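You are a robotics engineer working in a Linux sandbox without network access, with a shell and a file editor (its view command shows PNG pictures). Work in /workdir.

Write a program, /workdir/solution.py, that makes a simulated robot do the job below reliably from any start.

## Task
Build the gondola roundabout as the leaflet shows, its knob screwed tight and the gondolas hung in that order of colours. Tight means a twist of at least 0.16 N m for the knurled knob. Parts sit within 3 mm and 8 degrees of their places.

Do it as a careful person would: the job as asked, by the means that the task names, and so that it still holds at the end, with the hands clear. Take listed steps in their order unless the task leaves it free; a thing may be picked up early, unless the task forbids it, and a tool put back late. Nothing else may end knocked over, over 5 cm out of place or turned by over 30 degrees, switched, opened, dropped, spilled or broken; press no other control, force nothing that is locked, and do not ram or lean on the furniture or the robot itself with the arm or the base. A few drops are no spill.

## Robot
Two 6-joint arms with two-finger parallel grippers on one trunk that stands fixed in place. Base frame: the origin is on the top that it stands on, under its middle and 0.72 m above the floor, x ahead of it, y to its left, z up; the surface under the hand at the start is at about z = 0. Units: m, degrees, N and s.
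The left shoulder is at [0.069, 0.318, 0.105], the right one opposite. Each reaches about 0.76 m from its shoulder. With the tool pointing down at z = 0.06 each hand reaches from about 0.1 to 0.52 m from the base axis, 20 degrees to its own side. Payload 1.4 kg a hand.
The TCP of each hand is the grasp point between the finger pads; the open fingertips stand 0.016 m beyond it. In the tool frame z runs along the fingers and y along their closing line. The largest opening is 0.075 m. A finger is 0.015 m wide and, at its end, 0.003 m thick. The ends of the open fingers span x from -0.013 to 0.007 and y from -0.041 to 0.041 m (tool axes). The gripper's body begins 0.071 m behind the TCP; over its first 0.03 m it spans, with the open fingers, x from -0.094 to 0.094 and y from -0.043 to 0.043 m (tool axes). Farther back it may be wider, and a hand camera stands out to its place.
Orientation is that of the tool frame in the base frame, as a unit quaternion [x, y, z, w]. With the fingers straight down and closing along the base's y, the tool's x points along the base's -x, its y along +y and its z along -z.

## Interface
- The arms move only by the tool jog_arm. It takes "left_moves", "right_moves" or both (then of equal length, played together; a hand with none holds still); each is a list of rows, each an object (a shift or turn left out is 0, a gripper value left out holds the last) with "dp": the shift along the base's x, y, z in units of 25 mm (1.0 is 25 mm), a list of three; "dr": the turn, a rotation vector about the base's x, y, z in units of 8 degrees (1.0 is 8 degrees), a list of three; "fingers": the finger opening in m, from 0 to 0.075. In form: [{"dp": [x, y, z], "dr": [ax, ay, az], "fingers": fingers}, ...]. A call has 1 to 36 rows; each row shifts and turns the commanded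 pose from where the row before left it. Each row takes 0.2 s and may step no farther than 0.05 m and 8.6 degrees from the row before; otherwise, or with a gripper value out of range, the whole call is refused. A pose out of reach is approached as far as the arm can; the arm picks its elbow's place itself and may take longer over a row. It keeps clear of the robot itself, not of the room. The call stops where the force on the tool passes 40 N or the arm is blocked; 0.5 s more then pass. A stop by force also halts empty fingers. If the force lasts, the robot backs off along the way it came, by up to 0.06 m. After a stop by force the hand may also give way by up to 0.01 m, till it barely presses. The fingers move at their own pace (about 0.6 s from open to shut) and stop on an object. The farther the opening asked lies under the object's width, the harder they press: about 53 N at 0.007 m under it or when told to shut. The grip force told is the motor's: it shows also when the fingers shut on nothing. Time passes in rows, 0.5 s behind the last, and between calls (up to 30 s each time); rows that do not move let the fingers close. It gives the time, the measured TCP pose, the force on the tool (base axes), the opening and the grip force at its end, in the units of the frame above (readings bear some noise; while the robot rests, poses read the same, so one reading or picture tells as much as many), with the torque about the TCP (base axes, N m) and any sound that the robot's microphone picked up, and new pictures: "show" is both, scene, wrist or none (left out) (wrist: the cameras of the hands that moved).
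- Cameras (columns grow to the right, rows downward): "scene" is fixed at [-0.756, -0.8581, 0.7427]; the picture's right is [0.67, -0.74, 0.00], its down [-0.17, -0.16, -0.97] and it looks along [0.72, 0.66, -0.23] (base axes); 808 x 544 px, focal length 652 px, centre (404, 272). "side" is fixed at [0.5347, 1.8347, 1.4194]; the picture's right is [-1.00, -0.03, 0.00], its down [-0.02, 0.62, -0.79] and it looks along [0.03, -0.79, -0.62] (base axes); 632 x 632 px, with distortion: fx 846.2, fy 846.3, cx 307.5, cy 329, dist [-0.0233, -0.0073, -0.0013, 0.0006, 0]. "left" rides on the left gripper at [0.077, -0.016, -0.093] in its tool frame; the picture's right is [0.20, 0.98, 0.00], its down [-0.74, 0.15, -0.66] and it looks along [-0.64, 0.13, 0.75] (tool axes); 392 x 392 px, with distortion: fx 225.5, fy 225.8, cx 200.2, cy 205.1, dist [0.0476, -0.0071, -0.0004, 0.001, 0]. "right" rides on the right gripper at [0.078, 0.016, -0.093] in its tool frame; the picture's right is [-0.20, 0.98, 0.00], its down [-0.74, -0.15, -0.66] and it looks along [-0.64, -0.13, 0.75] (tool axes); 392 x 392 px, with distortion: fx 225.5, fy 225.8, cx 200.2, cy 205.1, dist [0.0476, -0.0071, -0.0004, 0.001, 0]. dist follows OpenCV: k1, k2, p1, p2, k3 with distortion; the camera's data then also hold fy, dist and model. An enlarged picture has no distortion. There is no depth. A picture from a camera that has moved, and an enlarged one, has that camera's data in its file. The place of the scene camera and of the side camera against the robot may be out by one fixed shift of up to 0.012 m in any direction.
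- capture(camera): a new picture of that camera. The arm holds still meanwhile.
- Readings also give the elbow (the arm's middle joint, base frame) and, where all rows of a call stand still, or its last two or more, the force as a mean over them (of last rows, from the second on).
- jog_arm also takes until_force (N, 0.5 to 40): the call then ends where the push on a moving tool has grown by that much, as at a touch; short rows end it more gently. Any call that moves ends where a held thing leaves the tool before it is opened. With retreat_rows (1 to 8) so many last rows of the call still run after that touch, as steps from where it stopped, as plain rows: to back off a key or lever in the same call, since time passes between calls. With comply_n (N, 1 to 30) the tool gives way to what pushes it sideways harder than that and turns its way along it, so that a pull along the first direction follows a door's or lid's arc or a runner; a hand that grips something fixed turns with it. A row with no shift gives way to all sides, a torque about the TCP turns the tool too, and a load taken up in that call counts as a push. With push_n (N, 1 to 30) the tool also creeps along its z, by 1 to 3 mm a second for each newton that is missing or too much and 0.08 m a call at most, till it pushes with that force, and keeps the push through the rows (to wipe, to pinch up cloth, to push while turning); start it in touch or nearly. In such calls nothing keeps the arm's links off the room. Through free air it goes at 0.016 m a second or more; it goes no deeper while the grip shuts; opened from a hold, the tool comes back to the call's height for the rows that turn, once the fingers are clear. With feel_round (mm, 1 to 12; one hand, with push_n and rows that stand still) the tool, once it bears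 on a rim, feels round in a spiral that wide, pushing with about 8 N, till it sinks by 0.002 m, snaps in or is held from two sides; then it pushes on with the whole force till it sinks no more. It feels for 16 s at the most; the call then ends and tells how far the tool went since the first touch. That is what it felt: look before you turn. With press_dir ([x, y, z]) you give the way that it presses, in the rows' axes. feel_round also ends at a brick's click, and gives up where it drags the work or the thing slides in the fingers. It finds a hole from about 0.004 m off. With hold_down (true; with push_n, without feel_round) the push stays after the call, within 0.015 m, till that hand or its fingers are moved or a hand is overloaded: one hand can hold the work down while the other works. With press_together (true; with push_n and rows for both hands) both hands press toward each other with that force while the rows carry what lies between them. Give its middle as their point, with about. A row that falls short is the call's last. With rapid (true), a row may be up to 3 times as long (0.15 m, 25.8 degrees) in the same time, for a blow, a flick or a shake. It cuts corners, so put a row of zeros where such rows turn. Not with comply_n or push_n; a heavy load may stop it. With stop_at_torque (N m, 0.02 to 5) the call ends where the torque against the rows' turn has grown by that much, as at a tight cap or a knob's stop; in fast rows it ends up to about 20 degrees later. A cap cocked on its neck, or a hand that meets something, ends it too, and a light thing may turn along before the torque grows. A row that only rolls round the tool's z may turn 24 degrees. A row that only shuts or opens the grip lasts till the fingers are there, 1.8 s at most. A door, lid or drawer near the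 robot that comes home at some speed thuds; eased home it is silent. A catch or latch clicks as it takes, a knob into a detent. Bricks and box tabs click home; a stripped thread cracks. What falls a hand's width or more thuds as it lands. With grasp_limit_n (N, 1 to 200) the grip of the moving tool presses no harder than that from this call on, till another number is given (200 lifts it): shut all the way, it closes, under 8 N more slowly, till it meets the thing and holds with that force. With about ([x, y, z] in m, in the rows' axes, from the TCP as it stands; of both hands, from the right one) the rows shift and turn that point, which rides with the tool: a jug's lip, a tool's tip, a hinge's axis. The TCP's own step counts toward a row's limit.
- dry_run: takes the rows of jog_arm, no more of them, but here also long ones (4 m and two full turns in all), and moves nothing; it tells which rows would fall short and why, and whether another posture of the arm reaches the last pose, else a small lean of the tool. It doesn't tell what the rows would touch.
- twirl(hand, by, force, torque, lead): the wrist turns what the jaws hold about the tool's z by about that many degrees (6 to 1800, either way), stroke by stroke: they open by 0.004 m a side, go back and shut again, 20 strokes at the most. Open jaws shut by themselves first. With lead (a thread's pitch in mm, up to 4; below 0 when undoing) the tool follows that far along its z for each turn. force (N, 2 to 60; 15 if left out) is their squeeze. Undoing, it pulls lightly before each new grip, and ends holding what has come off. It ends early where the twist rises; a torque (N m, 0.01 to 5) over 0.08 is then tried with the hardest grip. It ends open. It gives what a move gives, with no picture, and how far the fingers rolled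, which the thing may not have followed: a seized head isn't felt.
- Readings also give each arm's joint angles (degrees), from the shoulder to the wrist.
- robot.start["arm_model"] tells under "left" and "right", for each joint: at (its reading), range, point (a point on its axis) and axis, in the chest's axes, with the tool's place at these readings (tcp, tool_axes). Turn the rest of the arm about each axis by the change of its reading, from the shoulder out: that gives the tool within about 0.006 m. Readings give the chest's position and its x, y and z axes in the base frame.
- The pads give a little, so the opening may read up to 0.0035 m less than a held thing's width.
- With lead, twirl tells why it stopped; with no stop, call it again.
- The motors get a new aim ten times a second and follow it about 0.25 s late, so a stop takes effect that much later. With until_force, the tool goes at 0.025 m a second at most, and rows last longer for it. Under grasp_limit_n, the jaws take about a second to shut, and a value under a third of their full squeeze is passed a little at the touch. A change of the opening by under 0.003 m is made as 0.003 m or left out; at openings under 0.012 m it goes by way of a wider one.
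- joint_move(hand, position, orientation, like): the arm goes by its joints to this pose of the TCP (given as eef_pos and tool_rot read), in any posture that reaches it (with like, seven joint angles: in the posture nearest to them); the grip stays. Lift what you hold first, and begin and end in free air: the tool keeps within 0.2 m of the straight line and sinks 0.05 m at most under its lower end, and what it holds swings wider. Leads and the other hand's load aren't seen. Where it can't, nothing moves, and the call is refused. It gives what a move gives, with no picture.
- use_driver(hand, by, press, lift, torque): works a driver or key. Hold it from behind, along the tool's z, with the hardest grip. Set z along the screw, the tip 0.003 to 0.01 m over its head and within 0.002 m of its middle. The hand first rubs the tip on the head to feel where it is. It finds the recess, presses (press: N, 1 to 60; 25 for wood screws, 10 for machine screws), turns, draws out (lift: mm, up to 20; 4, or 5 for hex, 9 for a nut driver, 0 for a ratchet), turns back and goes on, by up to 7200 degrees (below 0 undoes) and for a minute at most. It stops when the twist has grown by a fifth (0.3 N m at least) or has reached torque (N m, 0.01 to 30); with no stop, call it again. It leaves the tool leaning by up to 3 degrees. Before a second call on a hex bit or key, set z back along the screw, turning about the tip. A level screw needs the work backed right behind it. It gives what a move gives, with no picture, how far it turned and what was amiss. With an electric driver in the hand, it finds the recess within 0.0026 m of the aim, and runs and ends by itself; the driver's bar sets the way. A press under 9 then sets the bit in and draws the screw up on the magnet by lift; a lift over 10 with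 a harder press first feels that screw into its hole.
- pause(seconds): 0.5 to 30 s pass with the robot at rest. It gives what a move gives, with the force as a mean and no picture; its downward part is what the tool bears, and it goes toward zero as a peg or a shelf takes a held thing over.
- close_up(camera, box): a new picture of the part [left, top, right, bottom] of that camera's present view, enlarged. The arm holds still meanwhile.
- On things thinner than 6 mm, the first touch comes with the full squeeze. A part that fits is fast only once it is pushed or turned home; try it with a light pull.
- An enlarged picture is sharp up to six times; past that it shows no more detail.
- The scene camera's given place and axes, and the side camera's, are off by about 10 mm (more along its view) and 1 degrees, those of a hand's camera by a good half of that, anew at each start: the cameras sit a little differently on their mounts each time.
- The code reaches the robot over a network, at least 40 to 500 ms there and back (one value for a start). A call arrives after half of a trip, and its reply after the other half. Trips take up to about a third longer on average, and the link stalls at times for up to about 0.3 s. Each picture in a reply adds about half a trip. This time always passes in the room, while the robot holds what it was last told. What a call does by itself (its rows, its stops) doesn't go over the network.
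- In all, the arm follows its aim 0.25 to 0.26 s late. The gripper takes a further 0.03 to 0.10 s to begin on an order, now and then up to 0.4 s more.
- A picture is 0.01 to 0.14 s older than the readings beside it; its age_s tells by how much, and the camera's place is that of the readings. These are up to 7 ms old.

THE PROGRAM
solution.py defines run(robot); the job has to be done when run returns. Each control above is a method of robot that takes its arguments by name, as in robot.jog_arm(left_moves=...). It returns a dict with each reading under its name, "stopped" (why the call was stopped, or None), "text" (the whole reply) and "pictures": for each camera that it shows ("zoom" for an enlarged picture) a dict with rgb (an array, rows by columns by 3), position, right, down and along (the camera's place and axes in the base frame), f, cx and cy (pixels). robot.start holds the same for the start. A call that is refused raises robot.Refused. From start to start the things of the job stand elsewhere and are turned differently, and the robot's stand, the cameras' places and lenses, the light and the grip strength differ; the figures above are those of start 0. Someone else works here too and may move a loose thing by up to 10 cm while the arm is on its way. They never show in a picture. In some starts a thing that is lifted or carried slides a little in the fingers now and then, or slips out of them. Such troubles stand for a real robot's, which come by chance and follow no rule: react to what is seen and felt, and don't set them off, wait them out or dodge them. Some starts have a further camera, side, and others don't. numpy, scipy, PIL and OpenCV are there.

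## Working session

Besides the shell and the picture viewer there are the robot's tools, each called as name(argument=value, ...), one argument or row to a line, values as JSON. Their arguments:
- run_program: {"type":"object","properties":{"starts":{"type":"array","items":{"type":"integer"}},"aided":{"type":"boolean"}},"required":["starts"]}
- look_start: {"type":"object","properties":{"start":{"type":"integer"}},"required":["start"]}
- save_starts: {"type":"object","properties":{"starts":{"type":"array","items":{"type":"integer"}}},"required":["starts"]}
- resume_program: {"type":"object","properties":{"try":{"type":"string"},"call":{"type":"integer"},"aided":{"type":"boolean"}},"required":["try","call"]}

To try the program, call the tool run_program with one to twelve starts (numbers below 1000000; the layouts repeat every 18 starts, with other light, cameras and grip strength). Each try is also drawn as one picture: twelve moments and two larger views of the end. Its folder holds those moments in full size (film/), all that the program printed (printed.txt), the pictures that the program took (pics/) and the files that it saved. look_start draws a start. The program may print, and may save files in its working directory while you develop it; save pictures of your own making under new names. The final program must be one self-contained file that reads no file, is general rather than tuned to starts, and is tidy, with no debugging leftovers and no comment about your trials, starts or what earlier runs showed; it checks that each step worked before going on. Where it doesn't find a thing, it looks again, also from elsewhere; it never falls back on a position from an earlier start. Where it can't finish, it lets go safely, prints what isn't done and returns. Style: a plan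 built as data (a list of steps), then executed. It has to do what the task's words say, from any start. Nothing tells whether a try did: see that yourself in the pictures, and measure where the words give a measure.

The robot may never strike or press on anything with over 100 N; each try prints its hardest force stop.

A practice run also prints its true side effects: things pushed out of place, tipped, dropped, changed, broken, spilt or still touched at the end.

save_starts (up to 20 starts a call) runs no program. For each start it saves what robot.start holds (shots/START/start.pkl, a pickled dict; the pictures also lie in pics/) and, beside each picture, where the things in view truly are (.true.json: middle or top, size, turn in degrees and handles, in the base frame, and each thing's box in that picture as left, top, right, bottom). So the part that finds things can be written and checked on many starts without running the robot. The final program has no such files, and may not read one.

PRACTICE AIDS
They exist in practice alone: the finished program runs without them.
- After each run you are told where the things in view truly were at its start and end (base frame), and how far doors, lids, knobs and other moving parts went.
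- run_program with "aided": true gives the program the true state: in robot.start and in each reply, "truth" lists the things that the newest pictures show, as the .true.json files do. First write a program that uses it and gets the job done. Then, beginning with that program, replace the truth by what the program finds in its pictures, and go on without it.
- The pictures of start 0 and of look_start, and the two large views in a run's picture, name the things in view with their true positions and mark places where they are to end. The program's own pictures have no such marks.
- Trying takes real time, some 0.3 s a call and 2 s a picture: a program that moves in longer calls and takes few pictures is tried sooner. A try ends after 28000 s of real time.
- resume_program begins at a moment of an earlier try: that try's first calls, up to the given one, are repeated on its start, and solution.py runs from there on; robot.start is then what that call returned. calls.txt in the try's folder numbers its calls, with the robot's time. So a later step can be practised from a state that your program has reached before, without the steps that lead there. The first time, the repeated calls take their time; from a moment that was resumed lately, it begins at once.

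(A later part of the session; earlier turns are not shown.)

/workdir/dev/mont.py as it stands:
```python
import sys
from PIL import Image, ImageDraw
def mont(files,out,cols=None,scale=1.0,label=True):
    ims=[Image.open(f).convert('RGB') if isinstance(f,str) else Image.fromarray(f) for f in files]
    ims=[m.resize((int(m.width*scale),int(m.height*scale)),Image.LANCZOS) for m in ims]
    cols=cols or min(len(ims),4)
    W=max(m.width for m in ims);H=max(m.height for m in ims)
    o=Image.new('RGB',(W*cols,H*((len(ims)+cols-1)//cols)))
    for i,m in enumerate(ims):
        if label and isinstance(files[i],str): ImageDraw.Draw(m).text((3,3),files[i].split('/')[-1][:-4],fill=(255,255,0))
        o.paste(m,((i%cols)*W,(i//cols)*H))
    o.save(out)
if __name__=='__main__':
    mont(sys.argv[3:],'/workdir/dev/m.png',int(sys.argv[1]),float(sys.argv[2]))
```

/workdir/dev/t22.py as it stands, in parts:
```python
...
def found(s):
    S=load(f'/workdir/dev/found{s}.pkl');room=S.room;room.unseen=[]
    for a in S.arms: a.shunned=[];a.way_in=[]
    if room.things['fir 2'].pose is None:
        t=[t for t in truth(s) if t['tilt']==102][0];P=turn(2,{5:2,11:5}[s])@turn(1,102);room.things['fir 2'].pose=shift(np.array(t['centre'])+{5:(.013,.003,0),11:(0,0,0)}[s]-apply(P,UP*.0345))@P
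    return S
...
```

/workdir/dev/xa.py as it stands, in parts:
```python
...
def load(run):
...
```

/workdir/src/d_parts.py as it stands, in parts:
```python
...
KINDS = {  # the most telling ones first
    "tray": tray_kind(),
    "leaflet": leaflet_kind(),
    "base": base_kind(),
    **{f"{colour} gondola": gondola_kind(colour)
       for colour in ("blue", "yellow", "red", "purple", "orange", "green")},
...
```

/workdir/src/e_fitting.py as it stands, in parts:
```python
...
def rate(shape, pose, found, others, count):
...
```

View /workdir/dev/m.png

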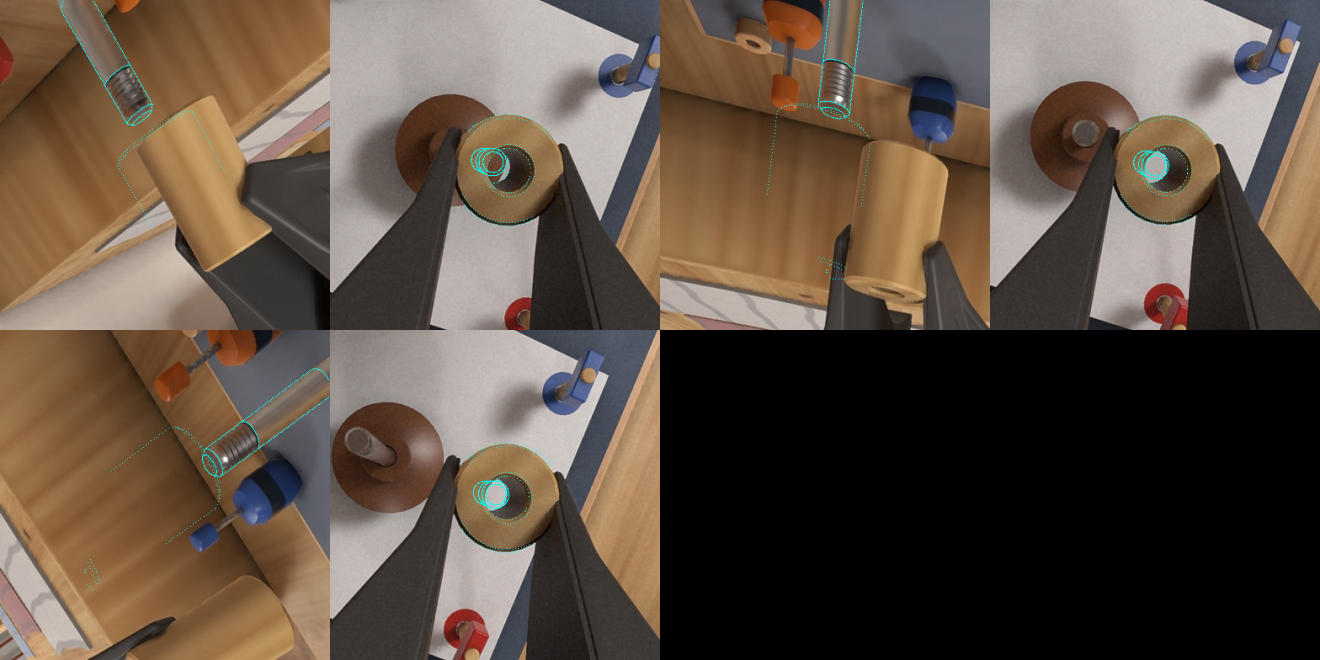

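```bash
cd /workdir && cat src/e_fitting.py src/c_shapes.py
```

```text
# ---------------------------------------------------------------- finding shapes in pictures

NEUTRAL = 0.25
LINEAR_LIGHT = np.linspace(0, 1, 256, dtype=np.float32) ** 2.2
OPPONENTS = np.array([(16, 34, 6), (40, -60, 20), (20, 40, -60)], np.float32)


@lru_cache(8)
def gradients(view):
    """The gradients of lightness and tint along x and y, in units of the picture's grain."""
    light = cv2.GaussianBlur(cv2.LUT(view.rgb, LINEAR_LIGHT), (0, 0), 0.9)
    gain = (cv2.dilate(light, np.ones((7, 7))) + 0.01) ** -0.55
    dx, dy = (cv2.transform(cv2.Scharr(light, -1, *order, scale=1 / 32) * gain, OPPONENTS) for order in ((1, 0), (0, 1)))
    grain = 0.35 + 2 * float(np.percentile(norm(dx[::3, ::3]), 35))
    return dx / grain, dy / grain


def edge_strength(across, along):
    """0 to 1, from the gradient's size across an expected edge and along it."""
    excess = np.maximum(across - 1.5 * along, 0)
    return excess ** 2 / (excess ** 2 + 1.0)


def as_evidence(view, likeness):
    """A map from 0 to 1 as hundredths over NEUTRAL; hidden pixels tell nothing."""
    return ((likeness - NEUTRAL) * 100 * view.clear).astype(np.int8)


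@lru_cache(24)
def edge_maps(view, blur):
    """For eight directions, the evidence of an edge of that direction at or near each pixel."""
    dx, dy = gradients(view)
    xx, xy, yy = (np.einsum("ijk,ijk->ij", a, b) for a, b in ((dx, dx), (dx, dy), (dy, dy)))
    sizes = [np.sqrt(np.abs(xx * c * c + 2 * xy * c * s + yy * s * s)) for c, s, _ in heading(np.arange(8) * 22.5).tolist()]
    maps = []
    for k, across in enumerate(sizes):
        crest = across >= 1.05 * cv2.GaussianBlur(across, (0, 0), 1.5)
        strength = edge_strength(across, sizes[k - 4]) * crest
        strength = cv2.dilate(strength, cv2.getStructuringElement(cv2.MORPH_ELLIPSE, (2 * blur + 1,) * 2))
        maps.append(as_evidence(view, cv2.GaussianBlur(strength, (0, 0), 0.5 + 0.6 * blur)))
    return maps


@lru_cache(100)
def colour_map(view, colour):
    """The evidence that each pixel has a colour of COLOURS."""
    hsv = cv2.cvtColor(cv2.GaussianBlur(view.rgb, (0, 0), 0.7), cv2.COLOR_RGB2HSV_FULL)
    low, high = np.transpose(COLOURS[colour])
    away = np.arange(256)[:, None] * (360 / 256, 1 / 255, 1 / 255) - (low + high) / 2
    off = np.maximum(np.abs(wrap(away)) - (high - low) / 2, 0) / (4.0, 0.07, 0.08)
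    hue, saturation, value = cv2.split(cv2.LUT(hsv, np.exp(-off[None] ** 2 / 2).astype(np.float32)))
    glare = 0.7 * (view.rgb[..., 1] > 240) * (colour in ("wood", "brass", "cream"))
    return as_evidence(view, np.maximum(hue * saturation * value, glare))


def eye_in(pose, view):
    return apply(inverse(pose), view.pose[:3, 3])


def hidden(view, points, others):
    """Which points lie behind the camera or behind one of the other (shape, pose) pairs."""
    eye = view.pose[:3, 3]
    behind = view.depth(points) < 0.02
    for shape, pose in others:
        near = ~behind & (norm(np.cross(unit(points - eye), apply(pose, shape.middle) - eye)) < shape.reach)
        if near.any():
            behind[near] = shape.hides(apply(inverse(pose), points[near]), eye_in(pose, view))
    return behind


def unhidden(view, points, others):
    seen = view.shows(view.project(points), 3)
    seen[seen] = ~hidden(view, points[seen], others)
    return seen


def edge_marks(view, shape, pose, count):
    """Outline points of a shape with their pixels, the normals there, weights and play."""
    points, runs, weights, play = shape.outline(eye_in(pose, view), count)
    pixels = view.project(apply(pose, points))
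    along = unit(view.project(apply(pose, points + runs * MM)) - pixels)
    return points, pixels, np.c_[-along[:, 1], along[:, 0]], weights, play


def direction_bins(normals):
    return np.round(np.arctan2(normals[:, 1], normals[:, 0]) / (math.pi / 8)).astype(int) % 8


def slide(view, shape, pose, shifts, others=(), blur=0):
    """How well the shape matches the picture when it is moved by each of these shifts."""
    middle = apply(pose, shape.middle)
    offsets = view.project(middle + shifts) - view.project(middle)
    span = int(min(np.abs(offsets).max() + 2, 160))
    points, pixels, normals, weights, _ = edge_marks(view, shape, pose, 110 + 200 * (shape.reach * view.scale(middle) > 220))
    skin, colours = shape.skin(eye_in(pose, view), 30)
    edges = edge_maps(view, blur)
    groups = ((points, pixels, [edges[k] for k in direction_bins(normals)], weights),
              (skin, view.project(apply(pose, skin)), [colour_map(view, c) for c in colours], np.ones(len(skin))))
    scores = []
    for points, pixels, images, weights in groups:
        total = np.zeros((2 * span + 1,) * 2, np.float32)
        for k in np.flatnonzero(~hidden(view, apply(pose, points), others)):
            low = pixels[k].round().astype(int) - span
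            (u0, v0), (u1, v1) = np.maximum(low, 0), np.minimum(low + len(total), view.size)
            if u0 < u1 and v0 < v1:
                total[v0 - low[1]:v1 - low[1], u0 - low[0]:u1 - low[0]] += (
                    np.float32(weights[k]) * images[k][v0:v1, u0:u1])
        scores.append(NEUTRAL + total / (100 * max(weights.sum(), 1e-6)))
    return sample(scores[0] * (0.25 + 0.75 * scores[1]), offsets + span)


@dataclass
class Edges:
    """Edges found in one picture: for outline points, a pixel and the normal of the edge there."""
    view: View
    points: np.ndarray
    pixels: np.ndarray
    normals: np.ndarray
    strength: np.ndarray
    weights: np.ndarray
    noise: np.ndarray
    trust: np.ndarray = None

    def misses(self, pose):
        """In units of the expected noise."""
        return ((self.view.project(apply(pose, self.points)) - self.pixels) * self.normals).sum(1) / self.noise

    def weigh(self, pose):
        """Trusts each edge by how well it agrees with this pose."""
        self.trust = 0.5 * np.sqrt(self.weights * self.strength) / (1 + (self.misses(pose) / 1.5) ** 2)
        return self

    def equations(self, pose, centre):
        """Weighted misses, and their slopes with a shift of the shape and a turn about centre."""
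        misses = self.misses(pose)
        slopes = np.transpose([self.misses(shift(step) @ pose) - misses for step in np.eye(3) * 1e-5]) / 1e-5
        levers = apply(pose, self.points) - centre
        return np.c_[slopes, np.radians(np.cross(levers, slopes))] * self.trust[:, None], misses * self.trust


def find_edges(view, shape, pose, tolerance, others=(), count=300):
    """Takes for each outline point the likeliest edge across it, within about tolerance (m)."""
    marks = edge_marks(view, shape, pose, count)
    seen = unhidden(view, apply(pose, marks[0]), others)
    points, pixels, normals, weights, play = (values[seen] for values in marks)
    if not len(points):
        return Edges(view, points, pixels, normals, weights, weights, play)
    noise = np.clip(np.hypot(tolerance, play) * view.focal[0] / view.depth(apply(pose, points)), 0.6, 16)
    steps = np.arange(-int(2.5 * noise.max()) - 2, int(2.5 * noise.max()) + 3)
    lines = pixels[:, None] + steps[:, None] * normals[:, None]
    dx, dy = (sample(g, lines) for g in gradients(view))
    nx, ny = normals[:, 0, None, None], normals[:, 1, None, None]
    across = norm(dx * nx + dy * ny)
    strength = edge_strength(across, norm(dy * nx - dx * ny)) * view.shows(lines)
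    before, here, after = across[:, :-2], across[:, 1:-1], across[:, 2:]
    strength = strength[:, 1:-1] * (here > before) * (here >= after)
    best = (strength * here ** 0.3 * np.exp(-0.5 * (steps[1:-1] / (1.5 * noise[:, None])) ** 2)).argmax(1)
    pick = np.arange(len(best)), best
    curve = np.minimum(before[pick] - 2 * here[pick] + after[pick], -1e-6)
    offset = steps[1:-1][best] + np.clip(0.5 * (before[pick] - after[pick]) / curve, -0.5, 0.5)
    return Edges(view, points, pixels + offset[:, None] * normals, normals, strength[pick], weights, noise)


@dataclass
class Fit:
    pose: np.ndarray
    edges: float       # share of the visible outline that was found
    colour: float      # share of the visible surface that has its colour
    shown: float       # how many whole outlines the pictures show between them
    found: list

    @property
    def score(self):
        return self.edges * (0.25 + 0.75 * self.colour) * min(1.0, self.shown / 0.3)


def spin_lock(shape, pose):
    """A stiffness that keeps a round shape from spinning about its own axis while it is fitted."""
    axis = np.r_[0, 0, 0, pose[:3, 2]]
    return np.outer(axis, axis) * (0.0 if shape.period else 1e4)


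def fit(views, shape, pose, spread, others=(), prior=None, tolerance=1.2 * MM, count=300, rounds=5):
    """Refines a pose on the edges in these pictures.

    spread tells how far it may be from the prior: along x, y, z (m) and about them (degrees).
    """
    prior = pose if prior is None else prior
    stiffness, middle = 1 / np.array(spread, float) ** 2, shift(shape.middle)
    for width in np.geomspace(tolerance, 0.15 * MM, rounds):
        found = [find_edges(view, shape, pose, width, others, count) for view in views]
        for _ in range(2):
            matrix = np.diag(stiffness) + spin_lock(shape, pose)
            pull = stiffness * np.concatenate(difference(prior @ middle, pose @ middle))
            for edges in found:
                slopes, misses = edges.weigh(pose).equations(pose, apply(pose, shape.middle))
                matrix, pull = matrix + slopes.T @ slopes, pull + slopes.T @ misses
            step = -np.linalg.solve(matrix, pull)
            pose = moved(pose @ middle, step[:3], step[3:]) @ inverse(middle)
    return rate(shape, pose, found, others, count)


def rate(shape, pose, found, others, count):
    hits = sum((e.weights * e.strength * (np.abs(e.misses(pose)) < 2)).sum() for e in found)
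    likeness = []
    for view in (edges.view for edges in found):
        skin, colours = shape.skin(eye_in(pose, view), 40)
        seen = unhidden(view, apply(pose, skin), others)
        pixels = view.project(apply(pose, skin[seen])).round().astype(int)
        likeness += [NEUTRAL + colour_map(view, c)[v, u] / 100 for c, (u, v) in zip(colours[seen], pixels)]
    return Fit(pose, hits / max(sum(e.weights.sum() for e in found), 1.0),
               float(np.mean(likeness)) if likeness else 0.0, sum(len(e.points) for e in found) / count, found)


def fit_together(views, shapes, poses, spreads, others, tolerance):
    """Fits several shapes at once, while each camera may shift across its view. Returns a Fit for each."""
    poses, counts = list(poses), [260 if shape.reach < 0.06 else 800 for shape in shapes]
    stiffness = 1 / np.r_[np.ravel(spreads), [MM] * 2 * len(views)] ** 2
    change, first = np.zeros(len(stiffness)), 6 * len(shapes)

    def rest(number):
        return [pair for k, pair in enumerate(zip(shapes, poses)) if k != number] + others

    for width in np.geomspace(tolerance, 0.15 * MM, 6):
        found = [[find_edges(view, shape, poses[k], width, rest(k), counts[k]) for view in views]
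                 for k, shape in enumerate(shapes)]
        for _ in range(2):
            matrix, pull = np.diag(stiffness), stiffness * change
            for (k, shape), (v, view) in itertools.product(enumerate(shapes), enumerate(views)):
                own, misses = found[k][v].weigh(poses[k]).equations(poses[k], apply(poses[k], shape.middle))
                slopes = np.c_[own, -own[:, :3] @ view.pose[:3, :2]]
                used = np.r_[6 * k + np.arange(6), first + 2 * v + np.arange(2)]
                matrix[np.ix_(used, used)] += slopes.T @ slopes
                pull[used] += slopes.T @ misses
            step = -np.linalg.solve(matrix, pull)
            change += step
            poses = [moved(pose @ shift(shape.middle), *own) @ shift(-shape.middle)
                     for shape, pose, own in zip(shapes, poses, step[:first].reshape(-1, 2, 3))]
            for view, across in zip(views, step[first:].reshape(-1, 2)):
                view.pose = moved(view.pose, view.pose[:3, :2] @ across)
    return [rate(shape, poses[k], found[k], rest(k), counts[k]) for k, shape in enumerate(shapes)]


# ---------------------------------------------------------------- shapes

@dataclass
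class Face:
    corners: np.ndarray   # four, counter-clockwise seen from outside; a triangle repeats one
    colour: str
    play: float = 0.0     # how far the real outline may lie from this one


def lathe(profile, colour, centre=(0, 0), play=0.0, sides=28):
    """A body of revolution. The profile, (r, z[, colour from here on]) in mm, runs up the outside."""
    angles = np.arange(sides + 1) % sides * 2 * math.pi / sides
    circle = np.c_[np.cos(angles), np.sin(angles)] * (1 + (math.pi / sides) ** 2 / 4)
    rings = [np.c_[circle * r + centre, np.full(sides + 1, z)] * MM for r, z, *_ in profile]
    faces = []
    for point, low, high in zip(profile, rings, rings[1:]):
        colour = point[2] if len(point) > 2 else colour
        faces += [Face(np.array([low[k], low[k + 1], high[k + 1], high[k]]), colour, play * MM)
                  for k in range(sides)]
    return faces


def tube(radius, height, colour, bore=4.75, chamfer=0.8):
    c = chamfer
    return lathe([(bore, c), (bore + c, 0), (radius - c, 0), (radius, c), (radius, height - c),
                  (radius - c, height), (bore + c, height), (bore, height - c, "any"), (bore, c)], colour)


def block(xs, ys, zs, colour, yaw=0.0):
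    corners = apply(turn(2, yaw), np.array(list(itertools.product(xs, ys, zs))) * MM)
    sides = ((0, 1, 3, 2), (4, 6, 7, 5), (0, 4, 5, 1), (2, 3, 7, 6), (0, 2, 6, 4), (1, 5, 7, 3))
    return [Face(corners[list(side)], colour) for side in sides]


class Shape:
    """A surface of flat faces that tells which of its edges and colours a camera would see."""

    def __init__(self, faces, period=0):
        self.period = period   # it looks the same after this turn about z; 0 if it is round
        self.corners = np.array([face.corners for face in faces])
        self.colours = np.array([face.colour for face in faces])
        area = np.cross(self.corners[:, 2] - self.corners[:, 0], self.corners[:, 3] - self.corners[:, 1])
        self.normals, self.areas, self.centres = unit(area), norm(area) / 2, self.corners.mean(1)
        shared = {}
        for number, corners in enumerate(np.round(self.corners, 6)):
            for a, b in zip(map(tuple, corners), map(tuple, np.roll(corners, -1, 0))):
                if a != b:
                    shared.setdefault((min(a, b), max(a, b)), []).append(number)
        self.edges = np.array(list(shared))
        self.beside = np.array([(numbers[0], numbers[-1]) for numbers in shared.values()])
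        one, other = self.beside.T
        self.play = np.array([face.play for face in faces])[one]
        self.painted = (one == other) | (self.colours[one] != self.colours[other])
        self.creased = (self.normals[one] * self.normals[other]).sum(1) < 0.8
        points = self.corners.reshape(-1, 3)
        self.middle = (points.min(0) + points.max(0)) / 2
        self.reach = norm(points - self.middle).max()

    def crossings(self, points, eye):
        """Which of the rays to these points (in the shape's frame) meet a face, and which do before their point."""
        height = ((eye - self.centres) * self.normals).sum(1)
        front = height > 0
        corners, rays = self.corners[front] - eye, (points - eye).astype(np.float32)
        walls = np.cross(np.roll(corners, -1, 1), corners).astype(np.float32)
        meet = rays @ walls[:, 0].T >= 0
        for k in (1, 2, 3):
            meet &= rays @ walls[:, k].T >= 0
        before = -(rays - 0.6 * MM * unit(rays)) @ self.normals[front].T.astype(np.float32) > height[front]
        return meet.any(1), (meet & before).any(1)

    def hides(self, points, eye):
        return self.crossings(points, eye)[1]

    def outline(self, eye, count):
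        """About count points on the visible edges: place, direction, weight and play."""
        front = (((eye - self.centres) * self.normals).sum(1) > 0)[self.beside]
        visible = (front[:, 0] != front[:, 1]) | ((self.painted | self.creased) & front.any(1))
        run = self.edges[:, 1] - self.edges[:, 0]
        which, share = spread_evenly(norm(np.cross(run, unit(self.edges[:, 0] - eye))) * visible, int(count * 1.4))
        points = self.edges[which, 0] + run[which] * share[:, None]
        inner, behind = self.crossings(points + 0.1 * MM * self.normals[self.beside[which]].sum(1), eye)
        weights = np.where(inner & ~self.painted[which], 0.3, 1.0)
        return [values[~behind] for values in (points, unit(run[which]), weights, self.play[which])]

    def skin(self, eye, count):
        """About count points on the visible faces, and their colours."""
        facing = np.maximum((unit(eye - self.centres) * self.normals).sum(1) - 0.2, 0)
        which, u = spread_evenly(self.areas * facing * (self.colours != "any"), count)
        u, v = 0.1 + 0.8 * u[:, None], 0.1 + 0.8 * (np.arange(count) * 0.618 % 1)[:, None]
        a, b, c, d = self.corners[which].transpose(1, 0, 2)
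        points = (a * (1 - u) + b * u) * (1 - v) + (d * (1 - u) + c * u) * v
        seen = ~self.hides(points, eye)
        return points[seen], self.colours[which[seen]]


def spread_evenly(sizes, count):
    """Deals count marks over pieces of these sizes: each mark's piece, and how far into it."""
    ends = np.cumsum(sizes)
    marks = (np.arange(count) + 0.5) / count * ends[-1]
    which = np.searchsorted(ends, marks)
    return which, 1 - (ends[which] - marks) / np.maximum(sizes[which], 1e-12)
```

```bash
cd /workdir/dev && cat lib.py | head -50; cat > t40.py <<'E'
# per-view scores of stored measure fits
from lib import *
import collections
rows=collections.defaultdict(list)
for p in sorted(glob.glob('/workdir/runs/%s/k*_measure_*.pkl'%sys.argv[1])):
    views,tool,lit,mark,(found,beside,vs)=load(p)
    name=p.split('/')[-1][:-4].split('_',2)[2].replace('_',' ').rstrip(' 12');sh=KINDS[name].shape
    r=[]
    for f,s,o in ((found,sh,(mark.shape,beside.pose)),(beside,mark.shape,(sh,found.pose))):
        for e in f.found:
            x=rate(s,f.pose,[e],[o],260 if s.reach<0.06 else 800);r+=[x.edges,x.colour,x.shown]
    rows[(p.split('/')[-2],name)].append(r)
for k,r in rows.items():
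    r=np.array(r);print(k[0][-2:],k[1].ljust(15),len(r),' | '.join(' '.join('%.2f/%.2f'%(r[:,i].min(),np.median(r[:,i])) for i in range(j,j+3)) for j in (0,3,6,9)))
E
time python t40.py '038*'
```

```text
import glob,pickle,sys,os,json,time
os.environ.setdefault('OPENBLAS_NUM_THREADS','1')
sys.path.insert(0,'/workdir/dev')
for _f in sorted(glob.glob('/workdir/src/*.py')): exec(compile(open(_f).read(),_f,'exec'),globals())
for _f in ('keys','harness'): exec(compile(open(f'/workdir/dev/{_f}.py').read(),f'/workdir/dev/{_f}.py','exec'),globals())
from mont import mont
def load_survey(run):
    s=int(run.split('start')[-1]); st=pickle.load(open(f'/workdir/shots/{s}/start.pkl','rb'))
    kins={h:Kinematics(h,st) for h in ('left','right')}
    D=[pickle.load(open(f,'rb')) for f in sorted(glob.glob(run+'/c[lr]*.pkl'))]
    for h,k in kins.items():
        Ms=[inverse(pose_of(d[h+'_eef_pos'],Rotation.from_quat(d[h+'_tool_rot']).as_rotvec(degrees=True)))@camera_pose(d['pic']) for d in D if d['cam']==h]
        k.told_mount=moved(k.told_mount,*np.median([difference(k.told_mount,m) for m in Ms],0));k.set_calibration(np.zeros(20));k.camera_in_tool=k.told_mount
    V=[View(d['pic'],kins[d['cam']],d[d['cam']+'_opening']) for d in D]
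    for v in V: v.hide_own_gripper(.012)
    T={}
    for d in D:
        for t in d['truth'] or []: T[(t['name'],tuple(np.round(t['centre'],2)))]=t
    return kins,V,list(T.values())
def draw(v,items,S=2,n=500):
    im=cv2.resize(v.rgb,None,fx=S,fy=S,interpolation=cv2.INTER_CUBIC)
    for sh,pose in items:
        m=edge_marks(v,sh,pose,n)
        for p in m[1][v.shows(m[1])&(v.depth(apply(pose,m[0]))>.02)]:
            u,w=((p+.5)*S-.5).round().astype(int);im[w,u]=(0,255,255)
    return im
def basecal(s):
    kins,V,T=load_survey(f'/workdir/runs/008_start{s}')
    pose,found=locate_base(V,.009);base=Thing('base',KINDS['base'],pose)
    calibrate(list(kins.values()),[(base,e) for e in found],4)
    for tol in (.003,.001,.0002):
        S=[(base,find_edges(v,base.kind.shape,base.pose,tol,count=500).weigh(base.pose)) for v in V];S=[x for x in S if len(x[1].points)>50]
        calibrate(list(kins.values()),S,2)
    return kins,V,T,base
def ortho(V,frame,z=0,xr=(-.35,.45),yr=(-.85,.7),res=.001):
    G=np.stack(np.meshgrid(np.arange(xr[1],xr[0],-res),np.arange(yr[1],yr[0],-res),z,indexing='ij'),-1)[:,:,0];X=apply(frame,G)
    best=np.zeros(X.shape[:2]);im=np.zeros(X.shape,np.uint8)
    for v in V:
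        p=v.project(X);r=X-v.pose[:3,3];w=v.shows(p)*(v.depth(X)>.6*norm(r))*(-unit(r)[...,2]);m=w>best;im[m]=sample(v.rgb,p)[m];best=np.maximum(best,w)
    for x in np.arange(np.ceil(xr[0]*10+.01)/10,xr[1],.1):
        u=int(round((xr[1]-x)/res));im[u,::4]=255;cv2.putText(im,'%.1f'%x,(0,u),0,.4,(255,255,0))
    for y in np.arange(np.ceil(yr[0]*10+.01)/10,yr[1],.1):
        u=int(round((yr[1]-y)/res));im[::4,u]=255;cv2.putText(im,'%.1f'%y,(u,10),0,.4,(255,255,0))
    return im
def truth(s):
    T={}
    for f in glob.glob(f'/workdir/shots/{s%18}/pics/*.true.json'):
        for t in json.load(open(f))['things']: T[(t['name'],tuple(np.round(t['centre'],2)))]=t
    return list(T.values())
TN={'roundabout base':'base','toy fir':'fir','red slalom flag':'red flag','blue slalom flag':'blue flag','station house':'house','station roof':'roof','long mast sleeve':'long sleeve','short mast sleeve':'short sleeve','bearing ring':'ring','lift wheel':'wheel'}
22 blue flag       4 0.74/0.85 0.91/0.96 0.50/0.61 | 0.77/0.90 0.79/0.83 0.50/0.51 | 0.85/0.86 0.73/0.77 1.00/1.31 | 0.90/0.93 0.97/0.98 1.07/1.13
22 red flag        3 0.68/0.73 0.91/1.00 0.53/0.59 | 0.69/0.82 0.86/0.92 0.49/0.50 | 0.88/0.88 0.90/0.92 1.00/1.38 | 0.89/0.91 0.97/0.97 1.06/1.16
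22 fir             7 0.64/0.86 0.76/0.89 0.23/0.31 | 0.57/0.69 0.60/0.69 0.45/0.60 | 0.85/0.87 0.26/0.48 0.99/1.30 | 0.86/0.89 0.96/0.98 1.03/1.15
22 house           4 0.49/0.57 0.79/0.81 0.55/0.57 | 0.72/0.78 0.75/0.76 0.90/0.91 | 0.54/0.58 1.00/1.00 0.56/0.98 | 0.56/0.65 1.00/1.00 0.35/0.74
22 roof            3 0.82/0.84 0.92/0.93 0.75/0.78 | 0.70/0.71 0.99/0.99 0.97/0.98 | 0.52/0.54 1.00/1.00 0.47/0.96 | 0.19/0.57 1.00/1.00 0.17/0.41
22 long sleeve     41 0.00/0.10 0.81/1.00 0.37/0.42 | 0.53/0.85 0.92/0.98 0.73/0.88 | 0.48/0.63 1.00/1.00 0.71/1.25 | 0.01/0.27 0.00/0.00 0.32/0.56
22 short sleeve    3 0.79/0.82 0.91/1.00 0.32/0.34 | 0.66/0.73 0.97/0.97 0.70/0.70 | 0.53/0.53 1.00/1.00 0.83/1.40 | 0.54/0.57 1.00/1.00 0.78/1.25
22 ring            4 0.56/0.71 0.92/0.96 0.32/0.38 | 0.69/0.76 0.84/0.86 0.92/0.94 | 0.58/0.64 1.00/1.00 0.81/1.31 | 0.56/0.68 1.00/1.00 0.81/1.27
22 wheel           5 0.47/0.56 0.68/0.89 0.30/0.39 | 0.56/0.62 0.50/0.68 0.31/0.34 | 0.58/0.73 1.00/1.00 0.07/0.77 | 0.51/0.71 1.00/1.00 0.34/0.50
22 knob            3 0.81/0.87 1.00/1.00 0.35/0.37 | 0.63/0.64 0.91/0.91 0.89/0.90 | 0.35/0.43 1.00/1.00 0.59/1.31 | 0.36/0.41 1.00/1.00 0.55/1.12
22 blue gondola    5 0.81/0.87 0.89/0.93 0.97/1.07 | 0.48/0.62 0.76/0.81 0.42/0.67 | 0.60/0.62 0.43/0.50 0.43/0.45 | 0.53/0.60 0.54/0.62 0.19/0.24
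22 yellow gondola  7 0.84/0.88 0.85/0.88 1.02/1.05 | 0.83/0.84 0.94/0.97 1.08/1.14 | 0.62/0.64 0.69/0.78 0.34/0.39 | 0.51/0.52 0.79/0.88 0.43/0.45
22 red gondola     7 0.78/0.85 0.90/0.98 0.78/0.94 | 0.75/0.78 0.97/0.98 1.13/1.18 | 0.13/0.60 0.46/0.50 0.34/0.36 | 0.50/0.60 0.54/0.69 0.49/0.54
22 purple gondola  5 0.78/0.86 0.75/0.85 0.27/0.33 | 0.79/0.80 0.96/0.98 1.02/1.18 | 0.65/0.70 0.44/0.49 0.33/0.34 | 0.51/0.61 0.80/0.83 0.35/0.36
22 orange gondola  5 0.83/0.86 0.84/0.88 1.00/1.06 | 0.65/0.74 0.61/0.81 0.32/0.46 | 0.59/0.62 0.60/0.67 0.33/0.34 | 0.61/0.63 0.01/0.34 0.10/0.15
22 green gondola   6 0.81/0.85 0.92/0.95 0.86/1.13 | 0.48/0.71 0.33/0.60 0.28/0.40 | 0.47/0.55 0.44/0.59 0.39/0.40 | 0.34/0.58 0.37/0.51 0.17/0.28
29 blue flag       3 0.81/0.82 0.94/0.94 0.63/0.65 | 0.77/0.88 0.85/0.88 0.51/0.60 | 0.83/0.86 0.17/0.26 0.97/1.36 | 0.89/0.93 0.94/0.97 1.10/1.12
29 red flag        3 0.73/0.87 0.91/1.00 0.64/0.66 | 0.86/0.86 0.78/0.87 0.41/0.45 | 0.85/0.87 0.79/0.87 1.00/1.34 | 0.87/0.90 0.97/0.98 1.10/1.10
29 fir             6 0.51/0.65 0.77/0.89 0.28/0.52 | 0.70/0.76 0.37/0.63 0.33/0.39 | 0.83/0.87 0.46/0.73 0.98/1.29 | 0.89/0.96 0.97/1.00 0.16/0.56
29 house           4 0.46/0.56 0.65/0.67 0.58/0.61 | 0.79/0.82 0.70/0.71 0.93/0.93 | 0.53/0.53 1.00/1.00 0.72/1.33 | 0.62/0.67 1.00/1.00 0.36/0.74
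29 roof            3 0.84/0.88 0.94/0.97 0.74/0.76 | 0.79/0.80 0.99/1.00 0.95/0.96 | 0.55/0.60 1.00/1.00 0.61/1.18 | 0.13/0.61 1.00/1.00 0.16/0.38
29 long sleeve     5 0.63/0.78 0.99/1.00 0.42/0.43 | 0.74/0.77 0.92/0.92 0.70/0.74 | 0.53/0.54 1.00/1.00 0.86/1.40 | 0.54/0.59 1.00/1.00 0.46/0.79
29 short sleeve    4 0.75/0.89 0.92/0.98 0.35/0.36 | 0.74/0.81 0.93/0.95 0.63/0.64 | 0.57/0.58 1.00/1.00 0.73/1.22 | 0.52/0.54 1.00/1.00 0.90/1.40
29 ring            3 0.73/0.76 0.94/0.94 0.42/0.43 | 0.80/0.83 0.64/0.64 0.93/0.93 | 0.56/0.58 1.00/1.00 0.82/1.40 | 0.49/0.57 1.00/1.00 0.75/1.13
29 wheel           5 0.34/0.56 0.67/0.81 0.23/0.29 | 0.47/0.57 1.00/1.00 0.31/0.34 | 0.60/0.70 1.00/1.00 0.44/0.99 | 0.57/0.72 0.00/0.00 0.32/0.47
29 knob            3 0.95/0.95 1.00/1.00 0.30/0.32 | 0.58/0.58 0.93/0.95 0.86/0.87 | 0.42/0.44 1.00/1.00 0.60/1.32 | 0.48/0.55 1.00/1.00 0.52/0.95
29 blue gondola    7 0.46/0.81 0.65/0.87 0.94/1.07 | 0.67/0.74 0.54/0.73 0.64/0.72 | 0.43/0.53 0.88/0.95 0.42/0.47 | 0.38/0.47 0.67/1.00 0.17/0.21
29 yellow gondola  9 0.83/0.85 0.84/0.86 0.44/0.75 | 0.75/0.80 0.88/0.90 1.03/1.12 | 0.38/0.47 0.87/0.89 0.23/0.29 | 0.29/0.35 0.83/0.91 0.40/0.43
29 red gondola     12 0.58/0.73 0.61/0.95 0.37/0.45 | 0.76/0.83 0.90/0.93 1.01/1.09 | 0.44/0.52 0.78/0.86 0.30/0.32 | 0.41/0.47 0.84/0.98 0.40/0.43
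29 purple gondola  5 0.83/0.85 0.71/0.77 0.34/0.38 | 0.82/0.84 0.79/0.85 0.94/1.03 | 0.46/0.62 0.71/0.77 0.39/0.40 | 0.59/0.65 0.85/0.91 0.33/0.34
29 orange gondola  5 0.84/0.86 0.90/0.91 0.98/1.08 | 0.77/0.80 0.85/0.88 0.48/0.63 | 0.62/0.64 0.89/0.91 0.33/0.33 | 0.54/0.60 0.60/0.95 0.16/0.20
29 green gondola   6 0.81/0.83 0.94/0.96 0.96/1.03 | 0.76/0.80 0.91/0.94 0.49/0.62 | 0.59/0.63 0.88/0.93 0.35/0.40 | 0.63/0.66 0.75/0.94 0.16/0.19
39 blue flag       3 0.61/0.73 0.95/0.96 0.62/0.72 | 0.75/0.89 0.81/0.85 0.52/0.55 | 0.87/0.88 0.73/0.82 0.99/1.38 | 0.90/0.91 0.97/0.97 1.08/1.15
39 red flag        3 0.70/0.76 0.80/0.90 0.63/0.68 | 0.70/0.86 0.78/0.85 0.48/0.50 | 0.71/0.74 0.84/0.85 1.03/1.32 | 0.89/0.94 0.97/0.99 1.09/1.12
39 fir             6 0.62/0.76 0.77/0.86 0.40/0.43 | 0.60/0.63 0.67/0.74 0.56/0.73 | 0.85/0.87 0.30/0.67 0.98/1.33 | 0.89/0.89 0.96/0.98 1.06/1.16
39 house           3 0.50/0.54 0.78/0.80 0.56/0.57 | 0.56/0.59 0.75/0.76 0.93/0.94 | 0.37/0.43 1.00/1.00 0.57/1.30 | 0.44/0.47 1.00/1.00 0.43/0.86
39 roof            3 0.88/0.90 0.89/0.92 0.73/0.73 | 0.53/0.64 0.97/1.00 0.96/0.96 | 0.37/0.40 1.00/1.00 0.58/1.17 | 0.27/0.53 1.00/1.00 0.20/0.43
39 long sleeve     3 0.59/0.62 1.00/1.00 0.41/0.42 | 0.72/0.78 0.97/0.98 0.70/0.74 | 0.50/0.51 1.00/1.00 0.61/1.18 | 0.53/0.60 1.00/1.00 0.78/1.31
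39 short sleeve    4 0.81/0.92 0.89/0.93 0.33/0.34 | 0.80/0.88 0.95/0.95 0.65/0.66 | 0.43/0.47 1.00/1.00 0.69/1.18 | 0.51/0.58 1.00/1.00 0.92/1.38
39 ring            4 0.77/0.79 0.88/0.99 0.30/0.32 | 0.74/0.82 0.86/0.87 0.87/0.87 | 0.46/0.46 1.00/1.00 0.58/1.14 | 0.54/0.55 1.00/1.00 0.82/1.38
39 wheel           5 0.36/0.46 0.97/1.00 0.15/0.16 | 0.36/0.51 0.95/0.99 0.30/0.31 | 0.47/0.48 1.00/1.00 0.75/1.35 | 0.16/0.48 0.00/1.00 0.18/0.59
39 knob            6 0.31/0.76 0.51/0.96 0.28/0.38 | 0.57/0.60 0.90/0.92 0.80/0.90 | 0.39/0.41 1.00/1.00 0.60/1.37 | 0.38/0.50 1.00/1.00 0.55/0.86
39 blue gondola    5 0.82/0.85 0.89/0.90 1.01/1.10 | 0.54/0.68 0.86/0.89 0.48/0.65 | 0.57/0.61 0.94/0.98 0.33/0.37 | 0.54/0.58 0.86/0.88 0.17/0.24
39 yellow gondola  5 0.83/0.86 0.88/0.91 0.94/0.99 | 0.83/0.84 0.95/0.96 1.04/1.12 | 0.60/0.63 0.89/0.91 0.34/0.40 | 0.48/0.49 0.92/0.94 0.42/0.47
39 red gondola     8 0.81/0.83 0.94/0.98 1.03/1.09 | 0.67/0.78 0.95/0.96 1.09/1.14 | 0.48/0.52 0.80/0.89 0.37/0.39 | 0.47/0.59 0.91/1.00 0.44/0.52
39 purple gondola  5 0.72/0.80 0.07/0.36 0.05/0.07 | 0.79/0.80 0.96/0.97 1.09/1.15 | 0.59/0.62 0.80/0.87 0.40/0.41 | 0.52/0.64 0.75/0.91 0.31/0.38
39 orange gondola  5 0.87/0.89 0.86/0.86 0.99/1.05 | 0.77/0.81 0.69/0.75 0.49/0.55 | 0.53/0.55 0.91/0.92 0.38/0.39 | 0.41/0.54 0.41/0.80 0.14/0.17
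39 green gondola   7 0.84/0.86 0.96/0.97 0.98/1.09 | 0.70/0.80 0.90/0.93 0.42/0.61 | 0.55/0.62 0.78/0.80 0.29/0.32 | 0.45/0.55 0.43/0.64 0.16/0.18
real	0m5.478s
user	0m4.166s
sys	0m1.139s
```

```bash
cd /workdir/dev && ls ../runs/038_start39 | grep measure_purple | tr '\n' ' '; ls ../runs/038_start22 | grep measure_red_g | tr '\n' ' '; grep -a -A22 "===== Hang(name='red" ../runs/038_start22/log.txt | grep -av "regain\|TRUTH" | cut -c1-170; sed -n '/def face/,/def look/p' ../src/h_arm.py
```

```text
k1132_measure_purple_gondola.pkl k1137_measure_purple_gondola.pkl k1140_measure_purple_gondola.pkl k1143_measure_purple_gondola.pkl k1146_measure_purple_gondola.pkl k1227_measure_red_gondola.pkl k1232_measure_red_gondola.pkl k1236_measure_red_gondola.pkl k1239_measure_red_gondola.pkl k1242_measure_red_gondola.pkl k1251_measure_red_gondola.pkl k1254_measure_red_gondola.pkl [1185 t2501 c93] ===== Hang(name='red gondola', fork=2) 0
[1185 t2501 c96] carry red gondola left grip 2 tilt 120 cost 13.455 2.249 (array([ 0.292, -0.031,  0.026]), array([-0.866, -0.5  ,  0.   ]))
[1190 t2518 c96] sight red gondola 0.836 0.836 1.0 1.12 [-1.7, 1.66, 0.34] mm [0.08, 0.95, 0.14] deg
[1191 t2522 c96] down [0.54, -0.89, 3.7] mm [0.16, -0.27, -0.28] deg 0.027
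[1195 t2528 c96] gripped 0.014 0.016 50.1 [0.69, -0.03, -0.46] mm [0.43, 0.21, 0.11] deg
[1203 t2553 c97] set down [1.31, 0.46, -1.07] mm [0.2, -0.29, -0.09] deg [1.5, -0.2, 0.6]
[1206 t2558 c98] carry red gondola left grip 0 tilt 54 cost 4.586 2.566 (array([0.253, 0.183, 0.099]), array([-0.026, -0.047,  0.999]))
[1211 t2566 c98] sight red gondola 0.731 0.796 0.89 1.258 [-1.86, 0.37, -0.4] mm [0.01, -0.02, 0.87] deg
[1212 t2570 c98] down [-0.21, -1.85, 2.21] mm [-0.58, 0.51, -0.1] deg 0.027
[1217 t2578 c98] gripped 0.014 0.016 50.4 [0.48, -0.22, 0.12] mm [0.03, 0.22, 0.42] deg
[1227 t2605 c102] measure [(0.84, 0.27), (0.84, 0.26)] [0.61, 0.99, -0.85] mm [-0.44, 0.38, -0.57] deg [[-0.8, 0.8, -2.8], [0.7, 1.8, 0.3]] [0.2 0.1 1. ]
    def face(self, targets, radius, dislike, **options):
        """Moves to a lookout that shows balls at all targets and has a free sight of the first. dislike rates the rays to it."""
        rays, seen = zip(*self.sights(targets, radius))
        return self.go_to_lookout(np.where(np.all(seen, 0), dislike(rays[0]), np.inf), targets[0], **options)

    def look(self, target=None, radius=0.0):
```

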